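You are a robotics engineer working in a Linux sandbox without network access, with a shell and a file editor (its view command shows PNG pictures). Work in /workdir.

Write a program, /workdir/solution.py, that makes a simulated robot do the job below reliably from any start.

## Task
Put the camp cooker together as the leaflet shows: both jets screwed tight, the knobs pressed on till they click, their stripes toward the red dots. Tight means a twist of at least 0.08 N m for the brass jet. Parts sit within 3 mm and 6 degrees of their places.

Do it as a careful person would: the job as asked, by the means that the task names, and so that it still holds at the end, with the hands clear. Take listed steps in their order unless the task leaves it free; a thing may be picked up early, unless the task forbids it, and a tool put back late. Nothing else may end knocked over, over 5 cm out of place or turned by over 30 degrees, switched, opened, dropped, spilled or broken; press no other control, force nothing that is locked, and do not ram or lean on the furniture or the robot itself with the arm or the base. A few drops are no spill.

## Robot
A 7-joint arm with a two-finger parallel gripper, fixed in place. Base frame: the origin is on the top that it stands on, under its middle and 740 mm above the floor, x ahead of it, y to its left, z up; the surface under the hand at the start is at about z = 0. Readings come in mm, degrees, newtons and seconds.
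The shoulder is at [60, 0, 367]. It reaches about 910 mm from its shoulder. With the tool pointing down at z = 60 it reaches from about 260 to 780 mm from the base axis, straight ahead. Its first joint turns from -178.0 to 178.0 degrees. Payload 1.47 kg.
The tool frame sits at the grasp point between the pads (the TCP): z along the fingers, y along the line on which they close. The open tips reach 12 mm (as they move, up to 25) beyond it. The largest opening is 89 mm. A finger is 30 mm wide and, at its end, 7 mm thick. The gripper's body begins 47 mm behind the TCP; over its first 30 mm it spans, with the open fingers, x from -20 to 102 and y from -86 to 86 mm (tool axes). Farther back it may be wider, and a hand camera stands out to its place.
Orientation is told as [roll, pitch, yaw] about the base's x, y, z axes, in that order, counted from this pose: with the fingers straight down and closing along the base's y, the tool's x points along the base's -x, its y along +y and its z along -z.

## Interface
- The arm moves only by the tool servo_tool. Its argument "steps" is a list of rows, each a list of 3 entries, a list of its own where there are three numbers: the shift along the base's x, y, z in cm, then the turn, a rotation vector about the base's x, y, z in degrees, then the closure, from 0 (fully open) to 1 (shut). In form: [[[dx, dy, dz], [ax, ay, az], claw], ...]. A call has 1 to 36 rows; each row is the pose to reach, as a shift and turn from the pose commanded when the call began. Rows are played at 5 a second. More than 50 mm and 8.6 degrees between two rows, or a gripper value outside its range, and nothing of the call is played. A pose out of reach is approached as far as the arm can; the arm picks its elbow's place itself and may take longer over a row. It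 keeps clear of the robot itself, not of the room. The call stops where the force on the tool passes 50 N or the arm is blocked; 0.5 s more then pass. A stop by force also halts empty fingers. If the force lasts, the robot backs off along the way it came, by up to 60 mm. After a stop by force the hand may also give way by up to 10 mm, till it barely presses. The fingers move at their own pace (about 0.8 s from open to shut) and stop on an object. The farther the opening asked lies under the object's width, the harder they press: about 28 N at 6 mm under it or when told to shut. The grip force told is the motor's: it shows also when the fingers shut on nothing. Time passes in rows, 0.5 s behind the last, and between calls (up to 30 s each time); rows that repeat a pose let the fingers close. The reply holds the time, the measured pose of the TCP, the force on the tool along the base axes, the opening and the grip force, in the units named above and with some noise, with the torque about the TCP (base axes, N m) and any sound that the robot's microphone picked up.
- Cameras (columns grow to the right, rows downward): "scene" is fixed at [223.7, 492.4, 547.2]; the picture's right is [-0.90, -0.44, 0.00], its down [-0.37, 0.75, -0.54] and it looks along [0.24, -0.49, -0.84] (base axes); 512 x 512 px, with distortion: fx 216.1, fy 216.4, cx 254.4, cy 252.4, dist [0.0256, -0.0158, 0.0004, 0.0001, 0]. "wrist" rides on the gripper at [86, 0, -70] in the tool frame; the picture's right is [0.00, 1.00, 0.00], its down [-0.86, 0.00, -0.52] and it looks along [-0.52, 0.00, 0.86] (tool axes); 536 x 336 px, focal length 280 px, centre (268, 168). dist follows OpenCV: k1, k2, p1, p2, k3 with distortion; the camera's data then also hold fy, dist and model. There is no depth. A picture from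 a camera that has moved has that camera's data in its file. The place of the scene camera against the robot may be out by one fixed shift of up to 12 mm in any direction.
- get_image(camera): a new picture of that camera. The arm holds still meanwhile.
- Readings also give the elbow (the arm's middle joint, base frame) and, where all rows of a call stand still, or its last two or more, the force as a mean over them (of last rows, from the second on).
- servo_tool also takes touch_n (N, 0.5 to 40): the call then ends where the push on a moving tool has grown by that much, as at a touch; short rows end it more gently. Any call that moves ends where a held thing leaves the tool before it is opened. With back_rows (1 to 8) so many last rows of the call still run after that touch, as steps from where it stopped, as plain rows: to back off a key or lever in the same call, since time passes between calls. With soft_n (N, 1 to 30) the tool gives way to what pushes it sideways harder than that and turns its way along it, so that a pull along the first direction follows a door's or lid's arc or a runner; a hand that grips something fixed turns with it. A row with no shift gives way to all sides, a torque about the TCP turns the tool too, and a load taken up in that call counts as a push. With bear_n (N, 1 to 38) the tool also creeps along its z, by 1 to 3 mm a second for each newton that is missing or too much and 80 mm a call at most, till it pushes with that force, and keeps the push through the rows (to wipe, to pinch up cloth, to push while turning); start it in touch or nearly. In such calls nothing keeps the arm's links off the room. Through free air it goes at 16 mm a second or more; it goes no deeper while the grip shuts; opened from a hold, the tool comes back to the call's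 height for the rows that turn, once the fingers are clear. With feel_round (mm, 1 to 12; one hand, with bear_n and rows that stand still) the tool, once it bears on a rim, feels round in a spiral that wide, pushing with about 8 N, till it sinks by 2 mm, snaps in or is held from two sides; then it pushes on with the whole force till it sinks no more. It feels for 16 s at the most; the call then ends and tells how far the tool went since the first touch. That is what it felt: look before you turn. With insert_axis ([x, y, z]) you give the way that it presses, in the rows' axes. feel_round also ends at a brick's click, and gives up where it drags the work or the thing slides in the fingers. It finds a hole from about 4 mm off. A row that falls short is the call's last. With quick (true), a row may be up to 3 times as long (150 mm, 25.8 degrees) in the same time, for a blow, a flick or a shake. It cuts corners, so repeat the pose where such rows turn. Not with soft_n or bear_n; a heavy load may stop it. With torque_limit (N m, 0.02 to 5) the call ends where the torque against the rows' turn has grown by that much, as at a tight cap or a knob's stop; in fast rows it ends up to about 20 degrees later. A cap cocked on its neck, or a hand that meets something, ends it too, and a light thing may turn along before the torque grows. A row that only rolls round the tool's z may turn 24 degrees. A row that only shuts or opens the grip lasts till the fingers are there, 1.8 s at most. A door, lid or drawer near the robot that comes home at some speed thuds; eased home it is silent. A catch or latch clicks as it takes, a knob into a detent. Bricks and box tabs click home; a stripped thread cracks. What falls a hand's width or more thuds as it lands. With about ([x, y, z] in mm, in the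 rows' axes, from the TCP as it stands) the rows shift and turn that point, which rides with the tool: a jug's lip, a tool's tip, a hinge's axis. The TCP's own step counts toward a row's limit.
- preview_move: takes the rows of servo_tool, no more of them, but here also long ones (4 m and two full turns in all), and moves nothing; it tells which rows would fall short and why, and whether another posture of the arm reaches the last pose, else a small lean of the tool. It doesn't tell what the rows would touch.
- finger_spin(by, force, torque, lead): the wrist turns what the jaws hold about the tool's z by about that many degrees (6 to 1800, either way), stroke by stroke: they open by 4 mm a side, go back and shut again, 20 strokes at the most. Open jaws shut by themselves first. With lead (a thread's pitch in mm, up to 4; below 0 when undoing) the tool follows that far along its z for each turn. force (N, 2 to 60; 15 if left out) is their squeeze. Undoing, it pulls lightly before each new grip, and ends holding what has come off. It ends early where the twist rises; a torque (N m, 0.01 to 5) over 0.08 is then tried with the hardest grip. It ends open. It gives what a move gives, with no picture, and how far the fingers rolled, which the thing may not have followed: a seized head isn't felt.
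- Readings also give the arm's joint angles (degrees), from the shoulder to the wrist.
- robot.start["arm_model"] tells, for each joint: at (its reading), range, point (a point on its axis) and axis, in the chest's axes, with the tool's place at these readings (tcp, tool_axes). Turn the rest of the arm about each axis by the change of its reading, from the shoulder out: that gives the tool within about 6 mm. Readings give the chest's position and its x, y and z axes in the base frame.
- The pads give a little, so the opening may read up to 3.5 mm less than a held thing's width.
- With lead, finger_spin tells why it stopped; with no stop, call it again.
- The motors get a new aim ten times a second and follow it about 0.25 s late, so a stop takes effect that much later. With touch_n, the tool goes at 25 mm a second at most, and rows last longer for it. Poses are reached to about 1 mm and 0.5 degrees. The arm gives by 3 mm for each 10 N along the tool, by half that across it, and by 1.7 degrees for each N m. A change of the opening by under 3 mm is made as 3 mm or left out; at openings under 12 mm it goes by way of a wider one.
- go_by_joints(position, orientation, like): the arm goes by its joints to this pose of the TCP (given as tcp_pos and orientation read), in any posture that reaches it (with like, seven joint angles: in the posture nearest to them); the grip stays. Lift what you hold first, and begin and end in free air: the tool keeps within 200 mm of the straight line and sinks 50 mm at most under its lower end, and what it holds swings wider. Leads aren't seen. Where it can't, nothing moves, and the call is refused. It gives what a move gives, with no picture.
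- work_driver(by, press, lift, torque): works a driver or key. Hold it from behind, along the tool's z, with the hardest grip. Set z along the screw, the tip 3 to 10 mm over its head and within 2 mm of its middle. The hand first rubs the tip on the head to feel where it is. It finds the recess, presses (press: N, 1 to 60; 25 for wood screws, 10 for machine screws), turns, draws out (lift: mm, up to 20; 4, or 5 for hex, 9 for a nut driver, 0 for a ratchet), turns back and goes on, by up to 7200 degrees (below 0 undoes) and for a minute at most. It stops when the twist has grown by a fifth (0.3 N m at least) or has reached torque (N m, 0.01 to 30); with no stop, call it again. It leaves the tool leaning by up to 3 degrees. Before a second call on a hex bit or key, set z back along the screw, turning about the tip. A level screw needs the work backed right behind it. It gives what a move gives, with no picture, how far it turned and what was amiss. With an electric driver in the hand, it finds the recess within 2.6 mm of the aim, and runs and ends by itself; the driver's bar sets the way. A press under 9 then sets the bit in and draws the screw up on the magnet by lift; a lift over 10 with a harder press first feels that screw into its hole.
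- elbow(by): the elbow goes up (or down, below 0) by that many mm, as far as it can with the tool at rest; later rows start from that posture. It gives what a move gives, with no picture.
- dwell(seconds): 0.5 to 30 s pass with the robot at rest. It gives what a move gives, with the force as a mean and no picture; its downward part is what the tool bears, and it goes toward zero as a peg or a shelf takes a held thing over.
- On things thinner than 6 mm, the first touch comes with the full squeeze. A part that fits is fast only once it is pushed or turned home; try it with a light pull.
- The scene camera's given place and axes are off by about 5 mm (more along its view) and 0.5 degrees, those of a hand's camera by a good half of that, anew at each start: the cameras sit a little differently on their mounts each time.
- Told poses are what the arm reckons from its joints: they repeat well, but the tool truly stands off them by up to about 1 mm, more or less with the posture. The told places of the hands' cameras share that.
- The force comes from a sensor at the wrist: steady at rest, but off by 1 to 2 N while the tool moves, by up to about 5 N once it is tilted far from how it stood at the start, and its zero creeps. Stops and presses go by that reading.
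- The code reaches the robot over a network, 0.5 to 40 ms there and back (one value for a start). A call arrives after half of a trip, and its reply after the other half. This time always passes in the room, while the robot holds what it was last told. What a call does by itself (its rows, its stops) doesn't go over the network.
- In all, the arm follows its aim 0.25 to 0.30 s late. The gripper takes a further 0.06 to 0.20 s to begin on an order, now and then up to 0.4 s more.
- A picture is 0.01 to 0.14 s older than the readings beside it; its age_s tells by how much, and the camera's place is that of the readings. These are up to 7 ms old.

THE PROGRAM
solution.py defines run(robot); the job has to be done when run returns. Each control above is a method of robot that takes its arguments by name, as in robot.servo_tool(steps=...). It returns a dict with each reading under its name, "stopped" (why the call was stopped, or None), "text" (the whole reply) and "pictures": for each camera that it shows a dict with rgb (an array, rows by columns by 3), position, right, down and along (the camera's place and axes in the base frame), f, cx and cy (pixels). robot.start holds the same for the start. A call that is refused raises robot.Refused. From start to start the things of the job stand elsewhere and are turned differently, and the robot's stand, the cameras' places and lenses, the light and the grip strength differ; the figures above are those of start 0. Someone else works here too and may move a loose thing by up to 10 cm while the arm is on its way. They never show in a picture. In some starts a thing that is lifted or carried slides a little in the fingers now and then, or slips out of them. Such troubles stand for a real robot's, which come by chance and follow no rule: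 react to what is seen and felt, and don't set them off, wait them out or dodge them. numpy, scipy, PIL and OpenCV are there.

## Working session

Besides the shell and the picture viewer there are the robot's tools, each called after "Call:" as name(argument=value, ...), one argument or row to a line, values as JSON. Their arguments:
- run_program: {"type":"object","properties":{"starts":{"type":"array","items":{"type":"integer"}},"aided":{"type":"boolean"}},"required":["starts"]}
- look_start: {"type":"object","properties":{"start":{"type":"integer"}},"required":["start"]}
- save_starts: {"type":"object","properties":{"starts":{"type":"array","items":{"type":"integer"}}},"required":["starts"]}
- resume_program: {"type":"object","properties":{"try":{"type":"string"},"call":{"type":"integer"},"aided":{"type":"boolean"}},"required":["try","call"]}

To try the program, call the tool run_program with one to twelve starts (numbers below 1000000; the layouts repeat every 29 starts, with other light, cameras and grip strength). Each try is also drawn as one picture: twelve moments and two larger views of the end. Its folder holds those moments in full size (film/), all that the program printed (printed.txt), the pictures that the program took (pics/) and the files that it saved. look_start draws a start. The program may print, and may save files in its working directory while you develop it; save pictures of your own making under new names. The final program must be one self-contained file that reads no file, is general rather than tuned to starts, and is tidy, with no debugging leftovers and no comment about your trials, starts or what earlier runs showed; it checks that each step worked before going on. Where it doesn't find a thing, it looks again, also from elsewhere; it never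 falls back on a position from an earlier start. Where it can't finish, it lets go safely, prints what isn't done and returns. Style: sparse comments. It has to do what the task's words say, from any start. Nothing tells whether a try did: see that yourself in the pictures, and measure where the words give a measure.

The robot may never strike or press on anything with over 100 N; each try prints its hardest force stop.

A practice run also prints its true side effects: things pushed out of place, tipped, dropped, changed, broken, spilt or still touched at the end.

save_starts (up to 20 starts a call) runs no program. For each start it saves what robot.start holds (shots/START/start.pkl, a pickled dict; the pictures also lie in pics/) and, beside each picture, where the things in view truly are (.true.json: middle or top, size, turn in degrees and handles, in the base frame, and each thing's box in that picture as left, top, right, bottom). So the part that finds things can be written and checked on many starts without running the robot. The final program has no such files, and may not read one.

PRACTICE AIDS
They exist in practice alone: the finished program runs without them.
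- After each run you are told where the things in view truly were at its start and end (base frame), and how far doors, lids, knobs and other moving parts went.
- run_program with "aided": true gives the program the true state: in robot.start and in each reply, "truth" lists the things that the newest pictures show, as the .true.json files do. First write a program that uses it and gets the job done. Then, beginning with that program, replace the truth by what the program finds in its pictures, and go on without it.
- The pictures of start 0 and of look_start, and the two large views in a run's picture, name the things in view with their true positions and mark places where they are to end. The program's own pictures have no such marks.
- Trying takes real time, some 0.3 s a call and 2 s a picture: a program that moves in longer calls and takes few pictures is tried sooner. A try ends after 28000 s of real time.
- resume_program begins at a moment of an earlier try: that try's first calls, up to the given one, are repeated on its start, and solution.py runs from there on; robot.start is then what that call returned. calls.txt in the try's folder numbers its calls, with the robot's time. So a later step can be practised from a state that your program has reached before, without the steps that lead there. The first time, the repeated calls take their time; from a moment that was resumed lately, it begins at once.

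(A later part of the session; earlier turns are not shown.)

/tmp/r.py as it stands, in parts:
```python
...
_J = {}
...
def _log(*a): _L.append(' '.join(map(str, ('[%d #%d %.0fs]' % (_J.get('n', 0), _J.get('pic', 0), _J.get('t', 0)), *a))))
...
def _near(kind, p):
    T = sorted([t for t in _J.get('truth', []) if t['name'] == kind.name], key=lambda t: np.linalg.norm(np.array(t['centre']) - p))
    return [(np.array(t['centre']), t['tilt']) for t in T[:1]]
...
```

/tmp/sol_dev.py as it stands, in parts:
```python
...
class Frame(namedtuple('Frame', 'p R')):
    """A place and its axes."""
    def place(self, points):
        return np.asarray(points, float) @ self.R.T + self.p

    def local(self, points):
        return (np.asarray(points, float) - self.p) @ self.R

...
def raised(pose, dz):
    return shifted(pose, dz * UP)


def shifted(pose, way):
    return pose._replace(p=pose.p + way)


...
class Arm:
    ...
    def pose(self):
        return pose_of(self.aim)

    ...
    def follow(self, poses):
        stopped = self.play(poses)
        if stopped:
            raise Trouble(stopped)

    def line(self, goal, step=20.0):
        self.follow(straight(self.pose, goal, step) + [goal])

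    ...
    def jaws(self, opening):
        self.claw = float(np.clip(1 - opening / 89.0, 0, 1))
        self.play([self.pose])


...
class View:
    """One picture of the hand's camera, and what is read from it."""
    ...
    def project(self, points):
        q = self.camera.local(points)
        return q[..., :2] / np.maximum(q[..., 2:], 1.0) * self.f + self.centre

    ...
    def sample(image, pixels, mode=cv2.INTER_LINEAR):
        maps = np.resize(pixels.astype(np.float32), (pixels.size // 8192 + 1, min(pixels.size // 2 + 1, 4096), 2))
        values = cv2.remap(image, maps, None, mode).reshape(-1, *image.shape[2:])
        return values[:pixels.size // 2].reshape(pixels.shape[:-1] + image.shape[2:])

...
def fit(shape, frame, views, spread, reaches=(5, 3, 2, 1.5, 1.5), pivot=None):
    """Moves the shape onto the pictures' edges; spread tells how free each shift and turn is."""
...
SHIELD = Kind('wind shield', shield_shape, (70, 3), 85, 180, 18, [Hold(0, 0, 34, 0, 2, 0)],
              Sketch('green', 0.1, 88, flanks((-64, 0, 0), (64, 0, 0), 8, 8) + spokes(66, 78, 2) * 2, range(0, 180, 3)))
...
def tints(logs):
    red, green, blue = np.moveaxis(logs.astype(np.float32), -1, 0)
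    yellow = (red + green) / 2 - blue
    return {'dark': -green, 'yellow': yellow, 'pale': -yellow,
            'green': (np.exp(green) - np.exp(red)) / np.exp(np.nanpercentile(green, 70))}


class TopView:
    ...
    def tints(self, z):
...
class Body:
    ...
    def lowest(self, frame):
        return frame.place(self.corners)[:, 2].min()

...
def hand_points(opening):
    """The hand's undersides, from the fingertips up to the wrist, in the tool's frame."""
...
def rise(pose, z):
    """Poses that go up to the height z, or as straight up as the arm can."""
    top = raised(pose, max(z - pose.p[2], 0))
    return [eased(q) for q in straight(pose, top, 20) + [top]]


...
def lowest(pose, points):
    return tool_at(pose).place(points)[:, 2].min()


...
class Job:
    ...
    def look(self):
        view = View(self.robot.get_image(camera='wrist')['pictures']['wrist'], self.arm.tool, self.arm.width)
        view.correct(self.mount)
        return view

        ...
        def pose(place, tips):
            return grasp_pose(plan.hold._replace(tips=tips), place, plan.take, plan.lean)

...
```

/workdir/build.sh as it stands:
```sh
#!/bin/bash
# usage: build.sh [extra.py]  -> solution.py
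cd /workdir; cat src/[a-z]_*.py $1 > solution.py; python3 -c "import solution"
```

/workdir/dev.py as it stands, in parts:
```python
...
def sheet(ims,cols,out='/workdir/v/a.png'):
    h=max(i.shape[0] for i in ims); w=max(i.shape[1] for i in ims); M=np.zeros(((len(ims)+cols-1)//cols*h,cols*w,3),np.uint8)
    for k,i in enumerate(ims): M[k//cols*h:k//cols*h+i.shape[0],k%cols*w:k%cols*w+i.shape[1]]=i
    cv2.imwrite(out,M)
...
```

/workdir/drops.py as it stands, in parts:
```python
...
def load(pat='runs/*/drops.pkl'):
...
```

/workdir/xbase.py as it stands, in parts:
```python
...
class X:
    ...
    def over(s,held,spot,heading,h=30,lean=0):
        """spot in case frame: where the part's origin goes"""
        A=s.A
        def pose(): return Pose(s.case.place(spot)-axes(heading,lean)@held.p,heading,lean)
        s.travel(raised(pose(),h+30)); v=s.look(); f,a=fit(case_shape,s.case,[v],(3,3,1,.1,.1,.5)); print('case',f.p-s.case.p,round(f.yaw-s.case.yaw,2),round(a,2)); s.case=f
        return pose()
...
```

```bash
cd /workdir && cat src/f_stray.py dbg.py verdict.py drill2.py resume.sh show.py
```

```text
# ---------------------------------------------------------------- finding a part that fell

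def no_marks(eye):
    return np.zeros((0, 10))


def underside(radius, polarity):
    return lambda eye: circle(radius, 0, 16, polarity) if eye[2] < -0.3 * np.linalg.norm(eye) else no_marks(eye)


def ring_marks(eye):
    return circle(16.2, 34 * (eye[2] > 0), 24) if abs(eye[2]) > 0.3 * np.linalg.norm(eye) else no_marks(eye)


def knob_marks(eye):
    return rectangle(7.5, 0, 6.05, 2.05, 25, [7, 2], -1) if eye[2] > 0.3 * np.linalg.norm(eye) else underside(3.3, 1)(eye)


class Body:
    """A part in any position: its convex pieces, the marks within its outline, and the tilts and spins that it may lie at."""

    def __init__(self, kind, pieces, marks, tilts, spins=(0,), outline=None):
        self.corners, self.marks, self.outline = np.vstack(pieces), marks, outline or solid(pieces)
        self.middle, self.size = kind.height / 2 * UP, np.ptp(self.corners, axis=0).max()
        self.kind, self.tilts, self.spins = kind, tilts, spins

    def shape(self, eye):
        return np.vstack([self.outline(eye), self.marks(eye)])

    def lowest(self, frame):
        return frame.place(self.corners)[:, 2].min()

    def lies(self, tilt, step):
        """Frames at the tilt, with the part's middle over the origin and its lowest corner level with it."""
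        yaws, spins = (np.arange(0, 360, step), self.spins) if tilt % 180 else (np.arange(0, self.kind.symmetry or 1, step), [0])
        turns = [turn('ZYZ', [yaw, tilt, spin]) for yaw in yaws for spin in spins]
        return [Frame(-R @ self.middle * [1, 1, 0] - (self.corners @ R[2]).min() * UP, R) for R in turns]


BODIES = {body.kind: body for body in (
    Body(JET, [drum((7.8, 0), (7.8, 10.7), (6.4, 11.9), (3, 13))], underside(2.7, 1), (0, 45, 90, 180)),
    Body(DISH, [drum((40, 0), (45.1, 14))], lambda eye: dish_shape(eye)[48:], (0, 15, 30)),
    *(Body(kind, [drum((19.5, 0), (19.5, 19)), drum((kind.half[0], 19), (kind.half[0], 34))], ring_marks, (0, 25, 80, 180))
      for kind in RINGS),
    *(Body(kind, [drum((15.3, 0), (15.3, 7)), drum((kind.half[0], 7), (kind.half[0], 13), (12, 15))], underside(15.3, 0),
           (0, 25, 160, 180)) for kind in CAPS),
    Body(SUPPORT, [box(44, 44, 0, 62)], no_marks, (0,), outline=support_shape),
    Body(KNOB, [drum((14.7, 0), (14.7, 10.4)), box(14.3, 3.7, 10.4, 25)], knob_marks, (0, 45, 90, 125, 180), (0, 90)),
    Body(SHIELD, [np.vstack([box(70, 1, 0, 85), box(70, 3, 81, 83)])], lambda eye: rod(eye, (-70, 0, 82), (70, 0, 82), 3, 16, 0),
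         (2, 20, 45, 68, 88), (90,)))}


def contrast(kind, frame, views, shifts, reach):
    """How well the part's outline parts its tint from the ground, for each shift of the frame."""
    total, count = np.zeros(len(shifts)), np.zeros(len(shifts))
    for view, layers in views:
        near = np.flatnonzero(view.sees(frame.p + shifts))
        if len(near):
            camera = view.camera.p - shifts[near].mean(0)
            rows = moved(BODIES[kind].outline(frame.local(camera)), frame)
            inner, outer = (view.sample(layers, view.project(shifts[near, None] + rows[:, :3] + d * rows[:, 3:6]))
                            for d in (-min(reach, 1 if kind is SUPPORT else 9), reach))
            seen, step = inner[..., 0] * outer[..., 0], inner - outer
            merit = np.clip(step[..., 1] / kind.sketch.contrast, -1, 1)
            if kind.sketch.tint == 'pale':
                merit = np.maximum(merit, np.minimum(np.abs(step[..., 2]) / 0.2, 1) * inner[..., 3] * 0.7)
            total[near] += (merit * seen).mean(1)
            count[near] += seen.mean(1)
    return total / np.maximum(count, 1.5)


def layered(kind, view):
    tint = tints(np.log(view.rgb + 8))
    grey = (np.abs(tint['yellow'] - np.percentile(tint['yellow'], 15)) < 0.12) & (tint['dark'] < -4.2)
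    return view, np.dstack([view.free, tint[kind.sketch.tint], tint['dark'], grey]).astype(np.float32)


def grid(reach, step, heights):
    span = np.arange(-(reach // step), reach // step + 1) * step
    return np.array([(x, y, z) for x in span for y in span for z in heights], float)


def likely_places(kind, views, places, count):
    """The places, well apart, at which the part is most likely to rest."""
    body, layers, found = BODIES[kind], [layered(kind, view) for view in views], []
    lies = [lie for tilt in body.tilts for lie in body.lies(tilt, 1400 / body.size + 2)]
    merit = np.max([contrast(kind, lie, layers, places, body.size / 14 + 2) for lie in lies], axis=0)
    for _ in range(count):
        found.append(places[merit.argmax()])
        merit[np.linalg.norm(places - found[-1], axis=1) < body.size / 2 + 8] = -1
    return found


def ground(case, points):
    return DECK * np.all(np.abs(case.local(points)[..., :2]) < [172, 105], axis=-1)


def lie_of(kind, views, place, floor):
    """How a part that rests near the place lies, as (merit, frame)."""
    body, layers, results = BODIES[kind], [layered(kind, view) for view in views], []
    step = 1.2 + body.size / 50
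    shifts = place + grid(4 * step, step, np.arange(max(floor - place[2], -20), 25 if place[2] else 9, 4))
    for tilt in body.tilts:
        lies = body.lies(tilt, min(1000 / body.size, 24))
        merit = np.array([contrast(kind, lie, layers, shifts, step + 0.5) for lie in lies])
        starts = []
        for i in np.argsort(-merit.max(1)):
            if len(starts) < 4 and all(np.abs(lies[i].R - other.R).max() > 0.7 for other in starts):
                starts.append(lies[i]._replace(p=lies[i].p + shifts[merit[i].argmax()]))
        for frame in starts:
            spread = (3, 3, 3, 10, 10, 15 * bool(kind.symmetry))
            frame, share = fit(body.shape, frame, views, spread, (5, 4, 3, 2, 2, 1.5), frame._replace(p=frame.place(body.middle)))
            marks = sum((np.abs(m[1]) < 0.9).sum() - 0.4 * m[3] for m in (match(v, body.marks, frame, 1.5) for v in views))
            sunk = max(floor - body.lowest(frame) - 2, 0)
            tint = contrast(kind, frame, layers, np.zeros((1, 3)), 2)[0]
            results.append((share + tint + np.clip(marks / 150, -0.2, 0.2) - sunk / 12, frame))
    return max(results, key=lambda result: result[0])


def stray_places(kind, point, reach, case, known):
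    """Where a part may have come to rest: on the table, the cooker or a tall part, but not where its like is known to be."""
    places = point * [1, 1, 0] + grid(reach, 3 + BODIES[kind].size / 16, [0])
    places[:, 2] = ground(case, places)
    places = places[((places[:, 0] > 137) | (np.abs(places[:, 1] - 42) > 170)) & (polar(places.T)[0] < 720) & (places[:, 0] > -100)]
    perches = []
    for other in known:
        apart = np.linalg.norm((places - other.frame.p)[:, :2], axis=1)
        if other.kind in (SUPPORT, SHIELD) and BODIES[kind].size > 40:
            perches += [[x, y, other.frame.p[2] + other.kind.height] for x, y, _ in places[apart < 60]]
        if any({kind, other.kind} <= alike for alike in ({kind}, {*RINGS}, {*CAPS, KNOB})):
            places = places[apart > max(min(other.kind.half), 12)]
    return np.vstack([places, *perches])


def find_stray(kind, views, point, reach, case, known, seat):
    """The likeliest frame, within reach of the point, of a part that is none of the known ones, as (merit, frame)."""
    middle, places = BODIES[kind].middle, likely_places(kind, views, stray_places(kind, point, reach, case, known), 3)
    if np.linalg.norm((seat.p - point)[:2]) < 100:
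        places.append(seat.p)
    found = [lie_of(kind, views, place, ground(case, place)) for place in places]
    found = [(merit, frame) for merit, frame in found
             if all(np.linalg.norm(frame.place(middle) - other.frame.place(middle)) > 13 for other in known if other.kind is kind)]
    return max(found, key=lambda f: f[0] - np.linalg.norm((f[1].p - point)[:2]) / 400 * (reach < 300), default=(0, None))


# ======== development log (not part of the final file)
np.set_printoptions(precision=1, suppress=True, linewidth=200)
import pickle as _pk, traceback as _tb, time as _time
_J = {}
_L = []
def _log(*a): _L.append(' '.join(map(str, ('[%d #%d %.0fs]' % (_J.get('n', 0), _J.get('pic', 0), _J.get('t', 0)), *a))))
def _wrap(cls, name, after=None, before=None):
    f = getattr(cls, name) if isinstance(cls, type) else cls[name]
    def g(*a, **k):
        if before: before(*a, **k)
        r = f(*a, **k)
        if after: after(r, *a, **k)
        return r
    setattr(cls, name, g) if isinstance(cls, type) else cls.__setitem__(name, g)
class _R:
    Refused = None
    def __init__(s, r): s.r = r; s.start = r.start; s.Refused = r.Refused
    def __getattr__(s, name):
        def call(**k):
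            _J['n'] = _J.get('n', 0) + 1
            o = getattr(s.r, name)(**k); _J['t'] = o.get('t', _J.get('t', 0))
            if name == 'get_image': _J['pic'] = _J.get('pic', 0) + 1
            if 'truth' in o: _J['truth'] = o['truth']
            if 'joint angles' in o: _J['last'] = o
            st = o.get('stopped')
            so = [l for l in o['text'].split('\n') if l.startswith('stops so far')]
            if so and so != _J.get('so'): _J['so'] = so; _log('STOP FORCE', so[0][13:], name, (st or '')[:70], o['tcp_pos'], o['joint angles'], o['wrist_force'])
            if name == 'finger_spin': _log('spin', o['tcp_pos'], st and st[:60], o.get('fingers rolled'), o.get('strokes'), o['wrist_torque'], o['width'])
            elif (st and 'changed by as much' not in st and 'sank' not in st) or 'out of reach' in o['text']: _log('STOP', name, st, o['tcp_pos'], o['wrist_force'], o['joint angles'], o['text'][-150:].replace('\n', '|') if not st else '')
            if 'heard' in o: _log('heard', o['heard'], o['wrist_force'])
            return o
        return call
def _fit_log(r, shape, frame, views, spread, *a, **k):
    if _J.get('fit'):
        d = frame.inverse() * r[0]; ax = views[0].tool.R
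        _log('   ', _J['fit'], (r[0].p - frame.p) @ ax, Rotation.from_matrix(r[0].R @ frame.R.T).as_rotvec(degrees=True) @ ax, '%.2f' % r[1])
_wrap(globals(), 'fit', _fit_log)
def _tag(name):
    f = getattr(Job, name)
    def g(*a, **k):
        old = _J.get('fit'); _J['fit'] = name
        try: return f(*a, **k)
        finally: _J['fit'] = old
    setattr(Job, name, g)
for _n in ('find_again', 'grip', 'check_load', 'check_case', 'lean_on_wall'): _tag(_n)
def _mute(name):
    f = globals()[name]
    def g(*a, **k):
        old = _J.get('fit'); _J['fit'] = None
        try: return f(*a, **k)
        finally: _J['fit'] = old
    globals()[name] = g
_mute('find_stray'); _mute('find_parts'); _mute('find_case')
def _plan_log(p, job, kind, seat):
    if p.hold is None: return _log('NO PLAN TROUBLE', kind.name, p.part.frame.p)
    a, b = grasp_pose(p.hold, p.part.frame, p.take, p.lean), grasp_pose(p.hold, p.seat, p.leave, p.lean)
    _log(kind.name.upper(), p.part.frame.p[:2], 'cost %.0f lean %d' % (p.cost, p.lean), 'detour' * (p.seat is not seat), *['r%d b%d t%d' % (*polar(q.p), twist(q)) for q in (a, b)])
_wrap(Job, 'choose', _plan_log)
def _touch_log(r, arm, goal, *a, **k):
    if r: _log('    touch', arm.tool.p - goal.p, arm.force, 'w', arm.width)
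_wrap(Arm, 'touch', _touch_log)
_wrap(Job, 'thread', lambda r, job, pose: _log('    felt', (job.arm.tool.p - pose.p) @ turn('z', pose.heading)))
_wrap(Job, 'take', lambda r, job, plan: _log('    width', job.arm.width))
_wrap(Job, 'survey', lambda r, job: _log('SURVEY', len(job.loose), 'of', len(job.todo), job.case.p, '%.1f' % job.case.yaw, job.mount, job.leaflet and job.leaflet.p))
_wrap(Job, '__init__', lambda r, job, robot: _J.update(job=job))
def _trouble(s, *a): Exception.__init__(s, *a); _log('TROUBLE', *a)
Trouble.__init__ = _trouble
_KINDS = {k.name: k for k in (JET, DISH, *RINGS, *CAPS, SUPPORT, KNOB, SHIELD)}
_SNAP = {}
def _f(f): return f and (f.p.tolist(), f.R.tolist())
def _F(f): return f and Frame(np.array(f[0]), np.array(f[1]))
def _snap(job, *a):
    _SNAP[_J.get('n', 0)] = dict(mount=job.mount.tolist(), case=_f(job.case), leaflet=_f(job.leaflet), loose=[(p.kind.name, _f(p.frame)) for p in job.loose],
        table=[p.tolist() for p in job.table], rack=[_f(f) for f in job.rack], done=len(job.done), claw=job.arm.claw)
_wrap(Job, 'advance', before=lambda job: job.case and job.astray is None and _snap(job))
_ls = Job.looks_seated
def _ls2(kind, place, view):
    _J['fit'] = 'looks_seated'; r = _ls(kind, place, view); _J['fit'] = None
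    if kind is SHIELD: _log('      true', [(place.local(c), t) for c, t in _near(kind, place.p)])
    return r
Job.looks_seated = staticmethod(_ls2)
def _near(kind, p):
    T = sorted([t for t in _J.get('truth', []) if t['name'] == kind.name], key=lambda t: np.linalg.norm(np.array(t['centre']) - p))
    return [(np.array(t['centre']), t['tilt']) for t in T[:1]]
_wrap(Job, 'seek', lambda r, job, kind, *a: _log('SEEK', kind.name, '%.2f' % r[0], *([r[1].place(BODIES[kind].middle), 'tilt %.0f' % r[1].tilt, _near(kind, r[1].p)] if r[1] else [])))
_wrap(globals(), 'plan_regrip', lambda r, *a: _log('REGRIP cost %.0f' % r.cost, *([r.pose.p, 'tw %.0f' % twist(r.pose), r.pose.lean, '->', r.lean, '%.0f' % r.twist] if r.pose else [])))
_wrap(globals(), 'plan_rest', lambda r, *a: _log('  rest', r and (r.p, round(twist(r)))))
_wrap(Job, 'drag', before=lambda *a: _log('DRAG'))
_wrap(Job, 'take_by_edges', before=lambda job, f, pose, side: _log('EDGES', side, '%.0f' % twist(pose)))
_wrap(Job, 'lean_on_wall', lambda r, job: _log('LEANS'))
_wrap(Job, 'take_leaning', before=lambda job, f, s: _log('LEANS take', job.case.local(f.p)))
def _restore(d):
    survey = Job.survey
    def first(job):
        Job.survey = survey; job.lost = False
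        job.mount, job.case, job.leaflet = np.r_[d['mount'], 0, 0, 0][:9], _F(d['case']), _F(d['leaflet'])
        job.loose = [Part(_KINDS[n], _F(f)) for n, f in d['loose']]; job.table = [np.array(p) for p in d['table']] + list(job.leaflet.place([(-200, 60, 0), (200, 60, 0)])); job.rack = [_F(f) for f in d['rack']]
        job.done, job.todo, job.arm.claw = list(STEPS[:d['done']]), list(STEPS[d['done']:]), d['claw']
    Job.survey = first
_run = run
def run(robot):
    t0 = _time.process_time()
    try: _run(_R(robot))
    except Exception: print(_tb.format_exc()[-600:])
    __import__('json').dump(_SNAP, open('snap.json', 'w'))
    open('log.txt', 'w').write('\n'.join(_L))
    print('\n'.join([l[:110] for l in _L if any(w in l for w in ('TROUBLE', 'FORCE', 'SURVEY', 'detour', 'SEEK', 'REGRIP', 'DRAG', 'EDGES', 'LEANS'))][:_J.get('lines', 18)]))
    print('END', _J['t'], 'todo', [k.name for k, _ in _J['job'].todo])
    _log('END cpu %.0f' % (_time.process_time() - t0))
_MID = {JET: 76, DISH: 62, RINGS[0]: 74, RINGS[1]: 74, CAPS[0]: 93, CAPS[1]: 93, SUPPORT: 86, KNOB: 70, SHIELD: 97.7}
_run2 = _run
def _run(robot):
    _run2(robot)
    job = _J['job']
    if 'truth' not in robot.start: return
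    n, T = len(_L), []
    for k in (0, 1):
        job.arm.hop(eased(Pose(job.case.p + 330 * UP - 60 * unit(polar(job.case.p)[1]) + 90 * (2 * k - 1) * job.case.R[:, 0], polar(job.case.p)[1], -10)))
        job.look(); T += _J['truth']
    out = []
    for i, (kind, seat) in enumerate(STEPS):
        p = job.case.place([*seat.p[:2], _MID[kind]])
        c = sorted([t for t in T if t['name'] == kind.name], key=lambda t: np.linalg.norm(t['centre'] - p))
        if not c or kind is JET and np.linalg.norm(c[0]['centre'] - p) > 50:
            out += ['%d unseen' % i] * (kind not in (JET, *RINGS)); continue
        e = (c[0]['centre'] - p) @ job.case.R; yaw = wrap(c[0]['yaw'] - job.case.yaw - seat.yaw * (kind is not KNOB), kind.symmetry or 1)
        if np.linalg.norm(e[:2]) > 2.6 or abs(e[2]) > 1.4 or c[0]['tilt'] > 4 or abs(yaw) > 3.5:
            out.append('%d %s %s tilt %d yaw %.0f' % (i, kind.name, e, c[0]['tilt'], yaw))
    print('tilts', [t['tilt'] for t in {tuple(t['centre']): t for t in T if t['name'] == SHIELD.name}.values()])
    print('VERDICT', '; '.join(out) or 'all right')
# drill: the first carry of each listed step is dropped somewhere on its way by opening the fingers
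import random as _rd
_DROP = {}
_travel = Job.travel
def _drop(job, goal):
    k = len(job.done)
    if not job.load or k not in _DROP or goal.p[2] < 70: return _travel(job, goal)
    rng = _rd.Random(int(job.case.p[0]) + k); lo, hi, *to = _DROP.pop(k)
    if to: goal = Pose(np.array(to[:3], float), polar(to)[1] + to[3], 0.0)
    arm, glide = job.arm, job.arm.glide
    def part_way(way, step):
        n = max(2, int(len(way) * rng.uniform(lo, hi))); glide(way[:max(n - 3, 1)], step)
        rows = [r for a, b in zip([arm.pose] + way[max(n - 3, 1):n + 1], way[max(n - 3, 1):n + 1]) for r in straight(a, b, step)][:6] or [arm.pose]
        claw = max(1 - (arm.width + (30 if job.load.kind is SHIELD else 12)) / 89, 0)
        steps = [[((tool_at(q).p - arm.aim.p) / 10).tolist(), Rotation.from_matrix(tool_at(q).R @ arm.aim.R.T).as_rotvec(degrees=True).tolist(),
                  1.0 if i < len(rows) - 3 else claw] for i, q in enumerate(rows)]
        arm.read(arm.robot.servo_tool(steps=steps)); arm.aim = arm.tool; arm.play([arm.pose] * 3); job.load = job.load._replace(width=200)
        raise Trouble('drill drop %s %.2f at %s' % (job.load.kind.name, n / len(way), arm.tool.place(job.load.held.p)))
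    arm.glide = part_way
    try: _travel(job, goal)
    finally: del arm.glide
Job.travel = _drop
_adv = Job.advance
def _capped(job):
    _J['tries'] = _J.get('tries', 0) + 1 if _J.get('left') == len(job.todo) else 0; _J['left'] = len(job.todo)
    if _J['tries'] > 6 or len(job.done) >= _J.get('until', 99): job.todo.clear(); return
    _adv(job)
Job.advance = _capped
_TOPPLE = {}
_travel2 = Job.travel
def _topple(job, goal):
    k = len(job.done)
    if not job.load or k not in _TOPPLE: return _travel2(job, goal)
    roll, z = _TOPPLE.pop(k); arm = job.arm
    spot = free_spots(job.table, job.blocks())[0][1]
    over = Pose(spot + 130 * UP, polar(spot)[1], 0.0); _travel(job, over)
    arm.line(over._replace(roll=roll)); arm.line(Pose(spot + z * UP, over.heading, 0.0, roll))
    at = arm.tool.place(job.load.held.p); arm.jaws(arm.width + 25); arm.line(raised(arm.pose, 60)); arm.line(over)
    job.astray, job.load = at, None
    raise Trouble('drill topple at %s' % at)
Job.travel = _topple
#!/bin/bash
# resume.sh RUN DONE [extra.py]: builds solution.py that goes on from the step DONE of RUN; prints the call number
python3 - "$1" "$2" <<'P'
import json,sys
S=json.load(open(f'/workdir/runs/{sys.argv[1]}/snap.json')); n=min(int(k) for k,v in S.items() if v['done']==int(sys.argv[2]))
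open('/tmp/r.py','w').write(open('/workdir/dbg.py').read()+'\n_restore(%r)\n_J["n"]=%d\n'%(S[str(n)],n)); print('call',n)
P
[ -n "$3" ] && cat "$3" >> /tmp/r.py
/workdir/build.sh /tmp/r.py
# show.py cols scale RUN:call[,call..] ...  -> v/a.png (the picture taken at or just before each call)
import dev,glob,cv2,sys,os,numpy as np
ims=[]; cols,k=int(sys.argv[1]),float(sys.argv[2])
for a in sys.argv[3:]:
    r,cs=a.split(':'); fs=sorted(glob.glob(f'runs/{r}/pics/*wrist.png'),key=lambda f:int(os.path.basename(f).split('_')[0]))
    for c in cs.split(','):
        f=fs[int(c)] if c[0]=='-' else fs[int(c[1:])] if c[0]=='#' else None
        im=cv2.imread(f); im=(255*(im/255)**.75).astype(np.uint8); im=cv2.resize(im,None,fx=k,fy=k,interpolation=cv2.INTER_CUBIC); cv2.putText(im,r+' '+os.path.basename(f)[:4],(4,14),0,.45,(0,0,255),1); ims.append(im)
dev.sheet(ims,cols)
```

```bash
cd /workdir && ls runs | tail -30; for r in 049 050 051 052; do for d in runs/${r}_*; do echo $d; grep -h " true " $d/log.txt | cut -c1-100; grep -h tilts $d/printed.txt; done; done
```

```text
035_start5
035_start8
036_start0
036_start5
036_start8
037_start3
037_start4
037_start5
038_start3
039_start3
040_start3
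041_start1
041_start8
042_start1
043_start1
044_start1
045_start1
046_start1
047_start1
048_start2
048_start9
049_start29
049_start33
049_start34
049_start39
049_start40
049_start41
050_start40
051_start40
052_start40
runs/049_start29
runs/049_start33
runs/049_start34
runs/049_start39
runs/049_start40
runs/049_start41
runs/050_start40
[382 #4 806s]       true [(array([ 0.3,  0.5, 42.9]), 0)]
[404 #8 852s]       true [(array([-0.3, -3. , 42. ]), 5)]
[431 #12 903s]       true [(array([ 0.2,  2.1, 42.8]), 3)]
[461 #16 958s]       true [(array([ 0.2, -1.6, 42.7]), 2)]
tilts [0, 3, 2, 5]
runs/051_start40
[385 #7 805s]       true [(array([ 1.3,  0.8, 42.7]), 0)]
[410 #14 850s]       true [(array([-0.3,  0.2, 42.9]), 0)]
[440 #21 901s]       true [(array([-0. ,  0.1, 42.8]), 0)]
runs/052_start40
[414 #15 842s]       true [(array([ 1.3, -2.4, 41.9]), 5)]
[435 #19 886s]       true [(array([ 0.6,  2.1, 43. ]), 2)]
[494 #34 978s]       true [(array([ 1. ,  2. , 42.9]), 3)]
[523 #38 1032s]       true [(array([ 0.9, -1.5, 42.7]), 2)]
tilts [5, 3, 2, 2]
```

```bash
cd /workdir && cat dev.py | head -60; ls runs/052_start40 runs/052_start40/pics | head -40; cat py ed.py
```

```text
import json,glob,os,cv2,numpy as np,sys
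np.set_printoptions(precision=2,suppress=True,linewidth=170)
def picture(f):
    j=json.load(open(f[:-4]+'.json')); j={k:(np.array(v) if isinstance(v,list) else v) for k,v in j.items()}
    j['rgb']=cv2.imread(f)[:,:,::-1].copy(); return j
def dataset(run):
    fs=sorted(glob.glob(f'runs/{run}/pics/*wrist.png'))[1:]; log=json.load(open(f'runs/{run}/log.json'))
    T={}
    for l in log:
        for t in l['truth']: T[(t['name'],tuple(t['centre']))]=t
    return [picture(f) for f in fs],log,list(T.values())
def load():
    g={'__name__':'sol'}
    src=''.join(open(f).read() for f in sorted(glob.glob('/workdir/src/[a-z]_*.py'))); open('/tmp/sol_dev.py','w').write(src); exec(compile(src,'/tmp/sol_dev.py','exec'),g); return g
def view_of(S,p,opening=89):
    from scipy.spatial.transform import Rotation as Rot
    cam=S['Frame'](p['position'],Rot.from_matrix(np.c_[p['right'],p['down'],p['along']]).as_matrix())
    a=np.array([-.5167,0,.8562]); inl=S['Frame'](np.array([86.4,-.75,-70.3]),np.c_[[0,1,0],np.cross(a,[0,1,0]),a])
    return S['View'](p,cam*inl.inverse(),opening)
def overlay(S,v,items,k=4,box=None,size=None,gamma=.7):
    im=(255*(np.clip(v.rgb[:,:,::-1],0,255)/255)**gamma).astype(np.uint8); im[v.free==0]=im[v.free==0]*.7+[60,0,0]
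    U=[v.project(S['moved'](sh(fr.local(v.camera.p)),fr)[:,:3]) for sh,fr in items]
    if box is None:
        A=np.vstack(U); lo=np.clip(A.min(0)-8,0,[500,300]); hi=np.clip(A.max(0)+8,lo+20,[536,336]); box=(int(lo[0]),int(lo[1]),int(hi[0]),int(hi[1]))
    x0,y0,x1,y1=box
    if size: k=size/max(x1-x0,y1-y0)
    im=cv2.resize(im[y0:y1,x0:x1],None,fx=k,fy=k,interpolation=cv2.INTER_CUBIC)
    for u in np.vstack(U) if U else []:
        if np.abs(u).max()<2000: cv2.circle(im,(int(((u[0]-x0+.5)*k-.5)*8),int(((u[1]-y0+.5)*k-.5)*8)),9,(0,0,255),-1,cv2.LINE_AA,3)
    return im
def sheet(ims,cols,out='/workdir/v/a.png'):
    h=max(i.shape[0] for i in ims); w=max(i.shape[1] for i in ims); M=np.zeros(((len(ims)+cols-1)//cols*h,cols*w,3),np.uint8)
    for k,i in enumerate(ims): M[k//cols*h:k//cols*h+i.shape[0],k%cols*w:k%cols*w+i.shape[1]]=i
    cv2.imwrite(out,M)
def shot_truth(s):
    T={}
    for f in glob.glob(f'/workdir/shots/{s}/pics/*.true.json'):
        j=json.load(open(f)); j=[v for v in j.values() if isinstance(v,list) and v and isinstance(v[0],dict)][0]
        for t in j: T[t['name'],tuple(t['centre'])]=t
    return list(T.values())
runs/052_start40:
calls.txt
film
film.png
log.txt
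pics
printed.txt
snap.json
solution.py

runs/052_start40/pics:
396_wrist.json
396_wrist.png
402_wrist.json
402_wrist.png
405_wrist.json
405_wrist.png
408_wrist.json
408_wrist.png
411_wrist.json
411_wrist.png
414_wrist.json
414_wrist.png
417_wrist.json
417_wrist.png
420_wrist.json
420_wrist.png
423_wrist.json
423_wrist.png
426_wrist.json
426_wrist.png
430_wrist.json
430_wrist.png
432_wrist.json
432_wrist.png
438_wrist.json
438_wrist.png
441_wrist.json
441_wrist.png
452_wrist.json
#!/bin/bash
# py: run stdin as a python script inside /workdir
cd /workdir; cat > /workdir/_tmp.py; python3 /workdir/_tmp.py "$@"
def sub(f,a,b):
    f='/workdir/'+f if f.startswith('src') or f.endswith('.py') else sorted(__import__('glob').glob(f'/workdir/src/{f}_*.py'))[0]
    s=open(f).read(); assert s.count(a)>=1,(f,a); open(f,'w').write(s.replace(a,b))
def cut(f,a,b,new):
    f='/workdir/'+f if f.startswith('src') or f.endswith('.py') else sorted(__import__('glob').glob(f'/workdir/src/{f}_*.py'))[0]
    s=open(f).read(); i=s.index(a); j=s.index(b,i) if b else len(s); open(f,'w').write(s[:i]+new+s[j:])
```

```bash
cd /workdir && cat > /tmp/y.py <<'E'
_REC = []
_lg = Job.let_go
def _true(place): 
    c, t = _near(SHIELD, place.p)[0]; return place.local(c), t
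def _nudge(job, place, over, start, end):
    arm = job.arm; side = place.R[:, 1]; opening = 26
    arm.jaws(opening)
    base = over._replace(p=over.p - side * place.local(arm.tool.place([0, 0, 22]))[1])
    low = raised(base, place.p[2] + 75 - lowest(base, hand_points(opening)))
    s = np.sign(start)
    arm.line(low)
    arm.line(shifted(low, side * (start + s * 3 - s * opening / 2 + s * 2)), 4)
    arm.line(shifted(low, side * (end + s * 3 - s * opening / 2)), 1)
    arm.line(low, 3)
    arm.line(over)
def _lg2(job):
    kind = job.load.kind; r = _lg(job)
    if kind is SHIELD:
        arm = job.arm; place = job.case * job.todo[0][1]
        arm.follow(rise(arm.pose, arm.pose.p[2] + 35) + []); over = arm.pose
        def rec(tag):
            v = job.look(); e, t = _true(place); _log('LEANS', tag, e, t); _REC.append((v.rgb, tuple(v.camera), v.f, v.centre, v.free, tuple(place), e, t)); return e, t
        e, t = rec('released')
        for k in range(2):
            if t < 3:
                s = (-1) ** (k + len(job.done)); _nudge(job, place, over, 0.01 * s, -4 * s); e, t = rec('toppled')
            if t >= 3:
                s = np.sign(e[1]); _nudge(job, place, over, 6.5 * s, -s * (0.7, 1.4)[k]); e, t = rec('nudged %d' % k)
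        _pk.dump(_REC, open('rec.pkl', 'wb'))
    return r
Job.let_go = _lg2
_J['lines'] = 40
E
./resume.sh 049_start40 12 /tmp/y.py
```

```text
call 355
```

Call:
resume_program(
  try="049_start40",
  call=355,
  aided=true,
)

```text
start 40: the program ran to its end; ended at 1100 s after 227 calls; force stops 0; side effects: none; picture: runs/053_start40/film.png
truly, at the start (base frame, mm): cooker case middle [298.0, 158.0, 39.0], turned -89.0 degrees; drip dish middle [132.0, 657.0, 7.0], turned 61.0 degrees; large burner ring middle [61.0, -251.0, 17.0], turned 175.0 degrees; large burner cap middle [176.0, -350.0, 8.0], turned 95.0 degrees; pan support middle [175.0, 496.0, 31.0], turned 124.0 degrees; drip dish middle [291.0, -162.0, 7.0], turned -63.0 degrees; small burner ring middle [561.0, -155.0, 17.0], turned 88.0 degrees; small burner cap middle [175.0, -200.0, 8.0], turned -39.0 degrees; pan support middle [436.0, -340.0, 31.0], turned 57.0 degrees; wind shield middle [291.0, 426.0, 49.0], turned -87.0 degrees; wind shield middle [333.0, 428.0, 49.0], turned -87.0 degrees; wind shield middle [375.0, 430.0, 49.0], turned -87.0 degrees; wind shield middle [417.0, 432.0, 49.0], turned -87.0 degrees; brass jet middle [476.0, -128.0, 7.0], turned 133.0 degrees; gas knob middle [479.0, 116.0, 13.0], turned -47.0 degrees; brass jet middle [443.0, 16.0, 7.0], turned 93.0 degrees
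truly, at the end (base frame, mm): cooker case middle [297.0, 159.0, 39.0], turned -89.0 degrees; drip dish middle [309.0, 246.0, 62.0], turned -10.0 degrees; large burner ring middle [309.0, 246.0, 74.0], turned -55.0 degrees; large burner cap middle [309.0, 247.0, 93.0], turned -155.0 degrees; pan support middle [311.0, 85.0, 86.0], turned 91.0 degrees; drip dish middle [311.0, 86.0, 62.0], turned -12.0 degrees; small burner ring middle [310.0, 86.0, 74.0], turned 75.0 degrees; small burner cap middle [310.0, 86.0, 93.0], turned 44.0 degrees; pan support middle [308.0, 246.0, 86.0], turned 91.0 degrees; wind shield middle [304.0, 325.0, 98.0], turned -179.0 degrees; wind shield middle [392.0, 90.0, 98.0], turned -89.0 degrees; wind shield middle [307.0, 6.0, 98.0], turned -179.0 degrees; wind shield middle [391.0, 244.0, 98.0], turned -89.0 degrees; gas knob middle [216.0, 84.0, 70.0], turned -89.0 degrees; gas knob middle [214.0, 244.0, 70.0], turned -89.0 degrees; cooker leaflet middle [624.0, 133.0, 133.0], turned -89.0 degrees
[360 #1 764s] TROUBLE the shields are not where they were
[393 #11 799s] SURVEY 4 of 4 [299.7 165.6   0.1] -89.2 [-1.5  3.  -2.1  0.1  0.2 -0.1 -0.1 -0.1 -0. ] [526. 13
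[410 #15 835s] LEANS released [ 1.1  0.5 42.8] 0
[417 #16 844s] LEANS toppled [ 1.  -2.5 41.8] 5
[424 #17 853s] LEANS nudged 0 [ 1.1  0.5 42.8] 0
[431 #18 861s] LEANS toppled [ 1.1  2.5 41.8] 5
[438 #19 870s] LEANS nudged 1 [ 1.1 -0.5 42.8] 0
[457 #24 909s] LEANS released [-1.2 -2.9 41.9] 5
[464 #25 919s] LEANS nudged 0 [-1.1  2.1 42.9] 2
[471 #26 927s] LEANS toppled [-1.2 -2.9 41.9] 5
[478 #27 936s] LEANS nudged 1 [-1.2  1.1 42.9] 0
[502 #32 981s] LEANS released [ 1.1  3.4 41.9] 5
[509 #33 990s] LEANS nudged 0 [ 1.   0.4 42.9] 0
[516 #34 999s] LEANS toppled [ 1.1  3.4 41.9] 5
[523 #35 1008s] LEANS nudged 1 [ 1.   0.4 42.9] 0
[548 #40 1056s] LEANS released [ 0.1  0.3 42.8] 0
[555 #41 1064s] LEANS toppled [ 0.1  2.3 41.8] 5
[562 #42 1073s] LEANS nudged 0 [ 0.1 -1.7 42.8] 2
[569 #43 1082s] LEANS toppled [ 0.1 -2.7 41.8] 5
[576 #44 1091s] LEANS nudged 1 [ 0.1  0.3 42.8] 0
END 1100.3 todo []
```

```bash
cd /workdir && ./py <<'E'
import dev,pickle,numpy as np,cv2
R=pickle.load(open('runs/053_start40/rec.pkl','rb'))
ims=[]
for rgb,cam,f,c,free,place,e,t in R[:2]+R[3:4]+R[5:7]+R[10:12]+R[15:17]:
    im=np.clip(rgb[:,168:368,::-1],0,255).astype(np.uint8); im=cv2.resize(im,None,fx=1.2,fy=1.2); cv2.putText(im,'%.1f %d'%(e[1],t),(4,14),0,.5,(0,0,255),1); ims.append(im)
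dev.sheet(ims,5)
E
```

```text
(no output)
```

View /workdir/v/a.png

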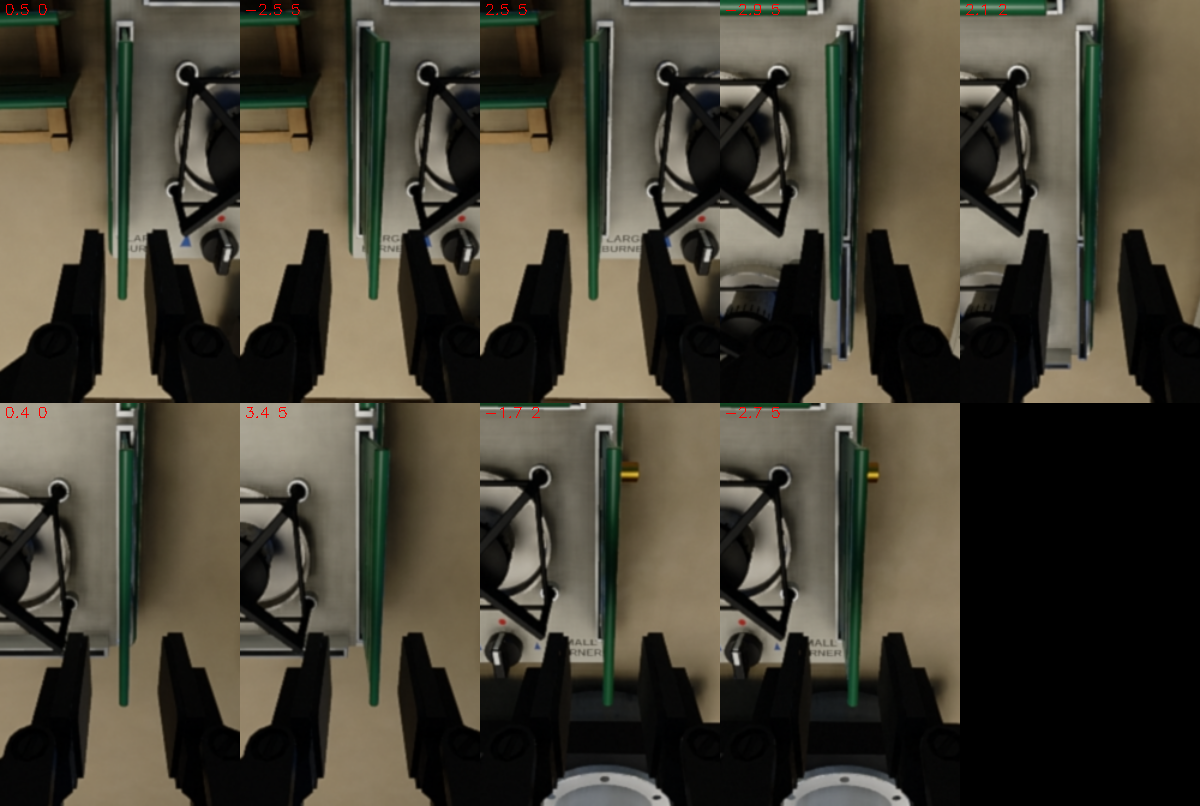

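```bash
cd /workdir && ./py <<'E'
import dev,pickle,numpy as np,cv2
S=dev.load(); globals().update({k:v for k,v in S.items() if not k.startswith('__')})
R=pickle.load(open('runs/053_start40/rec.pkl','rb'))
def bead_aside(place, view):
    asides = np.arange(-14, 14.1, 0.5)
    points = place.place([[(x, y, 82) for x in range(-64, 65, 4)] for y in asides])
    green = view.sample(tints(np.log(view.rgb + 8))['green'], view.project(points))
    merit = np.clip(np.minimum(green[7:-11], green[11:-7]) - np.maximum(green[:-18], green[18:]), -0.05, 0.1).mean(1)
    return asides[9 + merit.argmax()], merit.max()
def bead2(place, view):
    asides = np.arange(-14, 14.1, 0.5)
    points = place.place([[(x, y, 82) for x in range(-64, 65, 4)] for y in asides])
    logs=np.log(view.rgb+8); g=logs[...,1]-logs[...,0]
    green = view.sample(g, view.project(points))
    merit = np.clip(np.minimum(green[6:-12], green[12:-6]) - np.maximum(green[:-18], green[18:]), -0.1, 0.3).mean(1)
    return asides[9 + merit.argmax()], merit.max()
for rgb,cam,f,c,free,place,e,t in R:
    v=View.__new__(View); v.rgb,v.camera,v.f,v.centre,v.free=rgb,Frame(*cam),f,c,free; place=Frame(*place)
    a,m=bead_aside(place,v); b,m2=bead2(place,v)
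    fr,sh=fit(shield_shape,shifted(place,b*place.R[:,1]),[v],(3,1,0,0,0,0.5),(3,2,1.5))
    print(e,t,'|',a,'%.2f'%m,'|',b,'%.2f'%m2,'|',place.local(fr.p),'%.2f'%sh)
E
```

```text
[ 1.08  0.48 42.8 ] 0 | -0.5 0.10 | 0.0 0.30 | [ 0.09  0.32 -0.  ] 0.82
[ 1.04 -2.52 41.8 ] 5 | -5.0 0.09 | -6.0 0.30 | [ 0.17 -6.01 -0.  ] 0.83
[ 1.08  0.48 42.8 ] 0 | -0.5 0.10 | 0.0 0.30 | [ 0.09  0.3  -0.  ] 0.83
[ 1.11  2.48 41.8 ] 5 | 5.5 0.10 | 5.5 0.30 | [0.25 5.71 0.  ] 0.79
[ 1.07 -0.52 42.8 ] 0 | -1.0 0.10 | -1.0 0.30 | [ 0.5  -0.17 -0.  ] 0.82
[-1.21 -2.88 41.91] 5 | -6.0 0.10 | -6.0 0.30 | [-0.7  -5.72  0.  ] 0.78
[-1.15  2.12 42.91] 2 | 2.0 0.10 | 2.0 0.30 | [-0.57  2.57 -0.  ] 0.74
[-1.21 -2.88 41.91] 5 | -6.0 0.10 | -6.0 0.30 | [-0.63 -5.84 -0.  ] 0.83
[-1.16  1.12 42.91] 0 | 0.5 0.10 | 0.0 0.30 | [-0.38  0.06 -0.  ] 0.86
[ 1.07  3.36 41.89] 5 | 6.0 0.10 | 5.5 0.30 | [-1.    6.21  0.  ] 0.89
[ 1.03  0.36 42.89] 0 | -1.0 0.10 | -0.5 0.30 | [ 0.67 -0.11 -0.  ] 0.74
[ 1.07  3.36 41.89] 5 | 6.0 0.10 | 5.5 0.30 | [-0.9  6.2  0. ] 0.89
[ 1.03  0.36 42.89] 0 | -1.0 0.10 | -0.5 0.30 | [-0.23 -0.07 -0.  ] 0.99
[ 0.11  0.33 42.76] 0 | 1.0 0.10 | 0.5 0.30 | [ 0.32  0.05 -0.  ] 0.93
[ 0.14  2.33 41.76] 5 | 5.0 0.10 | 5.5 0.30 | [-0.4   5.76 -0.  ] 0.90
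[ 0.08 -1.67 42.76] 2 | -2.0 0.09 | -3.0 0.30 | [ 0.09 -2.92 -0.  ] 0.82
[ 0.07 -2.67 41.76] 5 | -5.5 0.08 | -6.0 0.30 | [-0.76 -5.99 -0.  ] 0.85
[ 0.11  0.33 42.76] 0 | 1.0 0.10 | 0.5 0.30 | [-0.92  0.18 -0.  ] 1.00
```

```bash
cd /workdir && grep -h -B2 -A1 "find_again\|not where" runs/053_start40/log.txt | head -30 | cut -c1-150; grep -h -B3 "not where" runs/052_start40/log.txt runs/049*/log.txt | cut -c1-150
```

```text
[355 #0 0s] WIND SHIELD [290.1 426.5] cost 4 lean 0  r484 b61 t31 r405 b53 t-52
[360 #1 764s]     find_again [-0.3  1.1 -0. ] [-0.   0.   2.2] 0.37
[360 #1 764s] TROUBLE the shields are not where they were
[393 #11 799s] SURVEY 4 of 4 [299.7 165.6   0.1] -89.2 [-1.5  3.  -2.1  0.1  0.2 -0.1 -0.1 -0.1 -0. ] [526. 136.   0.]
[393 #11 799s] WIND SHIELD [290.1 426.6] cost 5 lean 0  r484 b61 t31 r405 b53 t-52
[395 #12 806s]     find_again [1.8 1.4 0. ] [-0.  0.  0.] 0.64
[401 #13 818s]     grip [ 0.5 -0.  -0. ] [-0.   0.  -0.2] 0.89
--
[440 #20 875s]       true [(array([ 1.1, -0.5, 42.8]), 0)]
[440 #20 875s] WIND SHIELD [417.9 432.6] cost 9 lean 0  r561 b50 t42 r409 b36 t54
[442 #21 880s]     find_again [-0.9  0.7 -0. ] [-0.  -0.   0.1] 0.68
[448 #22 892s]     grip [-0.  -0.3 -0. ] [ 0.   0.  -0.4] 0.94
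--
[482 #28 942s]       true [(array([-1.2,  1.1, 42.9]), 0)]
[482 #28 942s] WIND SHIELD [333.9 428.3] cost 10 lean 0  r508 b57 t34 r344 b15 t75
[484 #29 946s]     find_again [-1.  -0.3 -0. ] [-0.  0.  0.] 0.51
[492 #30 960s]     grip [-0.7  0.   0. ] [ 0.  -0.   0.3] 0.83
--
[525 #36 1012s]       true [(array([ 1. ,  0.4, 42.9]), 0)]
[525 #36 1012s] WIND SHIELD [375.8 430.2] cost 0 lean 0  r533 b53 t39 r246 b1 t0
[530 #37 1020s]     find_again [-0.9 -0.3 -0. ] [ 0.   0.  -0.2] 0.59
[538 #38 1034s]     grip [-0.7 -0.1 -0. ] [-0.  -0.   0.2] 0.89
[355 #0 0s] WIND SHIELD [290.1 426.5] cost 4 lean 0  r484 b61 t31 r405 b53 t-52
[360 #1 764s]     find_again [-0.3  1.1 -0. ] [-0.   0.   2.2] 0.37
[360 #1 764s] TROUBLE the shields are not where they were
--
[435 #19 886s]       true [(array([ 0.6,  2.1, 43. ]), 2)]
[435 #19 886s] WIND SHIELD [374.6 430.8] cost 15 lean 0  r533 b53 t38 r344 b15 t75
[439 #20 891s]     find_again [ 1.4  0.9 -0. ] [-0.  -0.  -0.4] 0.40
[439 #20 891s] TROUBLE the shields are not where they were
--
[333 #58 709s] heard snap [-4.4, -3.3, 27.7]
[337 #58 714s] WIND SHIELD [401.7 401.1] cost 10 lean 0  r526 b49 t49 r367 b48 t-56
[342 #59 726s]     find_again [-0.6  0.1 -0. ] [ 0.   0.  -0.3] 0.57
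[342 #59 726s] TROUBLE the shields are not where they were
--
[394 #73 801s]     looks_seated [ 0.1 -0.8 -0. ] [-0.  -0.   0.2] 0.78
[394 #73 801s] WIND SHIELD [523.8 421.7] cost 11 lean 0  r626 b42 t57 r364 b29 t52
[396 #74 806s]     find_again [ 1.3 -0.1  0. ] [ 0.  -0.  -0.6] 0.46
[396 #74 806s] TROUBLE the shields are not where they were
--
[509 #91 964s] SEEK wind shield 1.38 [523.2 420.9  47.1] tilt 3 [(array([523., 420.,  49.]), 2)]
[509 #91 964s] WIND SHIELD [525.8 420.9] cost 6 lean 0  r627 b42 t57 r365 b29 t52
[511 #92 973s]     find_again [-0.7 -0.5 -0. ] [-0.  -0.   0.1] 0.45
[511 #92 973s] TROUBLE the shields are not where they were
--
[563 #106 1049s]     looks_seated [-0.  0. -0.] [-0.   0.   0.5] 0.53
[563 #106 1049s] WIND SHIELD [441.5 409.1] cost 13 lean 0  r559 b46 t53 r296 b5 t75
[565 #107 1053s]     find_again [-1.9  1.5 -0. ] [ 0.   0.  -0.4] 0.53
[565 #107 1053s] TROUBLE the shields are not where they were
--
[491 #110 911s]     find_again [ 0.1 -1.6  0. ] [-0.   0.   2.7] 0.28
[491 #110 911s] GAS KNOB [  14.2 -588.1] cost 10 lean 18  r590 b-94 t108 r174 b43 t-55
[493 #111 918s]     find_again [ 0.8  1.4 -0.3] [-1.   0.  -2.9] 0.31
[493 #111 918s] TROUBLE the gas knob is not where it was
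--
[492 #104 900s]     looks_seated [ 0.3 -0.6 -0. ] [-0.  -0.   0.1] 0.64
[492 #104 900s] WIND SHIELD [384.7 346. ] cost 8 lean 0  r474 b46 t26 r326 b21 t73
[494 #105 905s]     find_again [-0.6  0.2  0. ] [-0.  -0.   0.3] 0.54
[494 #105 905s] TROUBLE the shields are not where they were
--
[351 #60 752s]     felt [ 1.2  0.1 -0.4]
[355 #60 757s] WIND SHIELD [290.1 426.5] cost 4 lean 0  r484 b61 t31 r405 b53 t-52
[360 #61 764s]     find_again [ 1.8  1.3 -0. ] [-0.   0.   0.1] 0.57
[360 #61 764s] TROUBLE the shields are not where they were
--
[410 #75 837s]     looks_seated [ 2.6 -0.1  0. ] [ 0.   0.  -0.1] 0.75
[410 #75 837s] WIND SHIELD [417.9 432.8] cost 9 lean 0  r561 b50 t42 r409 b36 t54
[412 #76 842s]     find_again [0.  0.6 0. ] [-0.   0.  -0.3] 0.50
[412 #76 842s] TROUBLE the shields are not where they were
--
[462 #90 922s]     looks_seated [ 0.1  1.7 -0. ] [-0.   0.   0.1] 0.62
[462 #90 922s] WIND SHIELD [376.1 430.4] cost 10 lean 0  r534 b53 t39 r344 b15 t75
[466 #91 927s]     find_again [-0.9  0.4 -0. ] [ 0.  -0.  -0.3] 0.54
[466 #91 927s] TROUBLE the shields are not where they were
--
[407 #73 868s]     looks_seated [-2.1  0.8  0. ] [-0.   0.  -0.1] 0.46
[407 #73 868s] WIND SHIELD [384.8 444.7] cost 10 lean 0  r550 b53 t46 r370 b34 t55
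[409 #74 872s]     find_again [-0.8 -0.8  0. ] [0.  0.  0.1] 0.56
[409 #74 872s] TROUBLE the shields are not where they were
--
[485 #92 996s]     looks_seated [-0.  -1.1  0. ] [0.  0.  0.2] 0.63
[485 #92 996s] WIND SHIELD [342.6 437.3] cost 0 lean 0  r520 b57 t43 r223 b-6 t7
[492 #93 1006s]     find_again [-0.  -0.2  0. ] [-0.  -0.  -0.1] 0.58
[492 #93 1006s] TROUBLE the shields are not where they were
```

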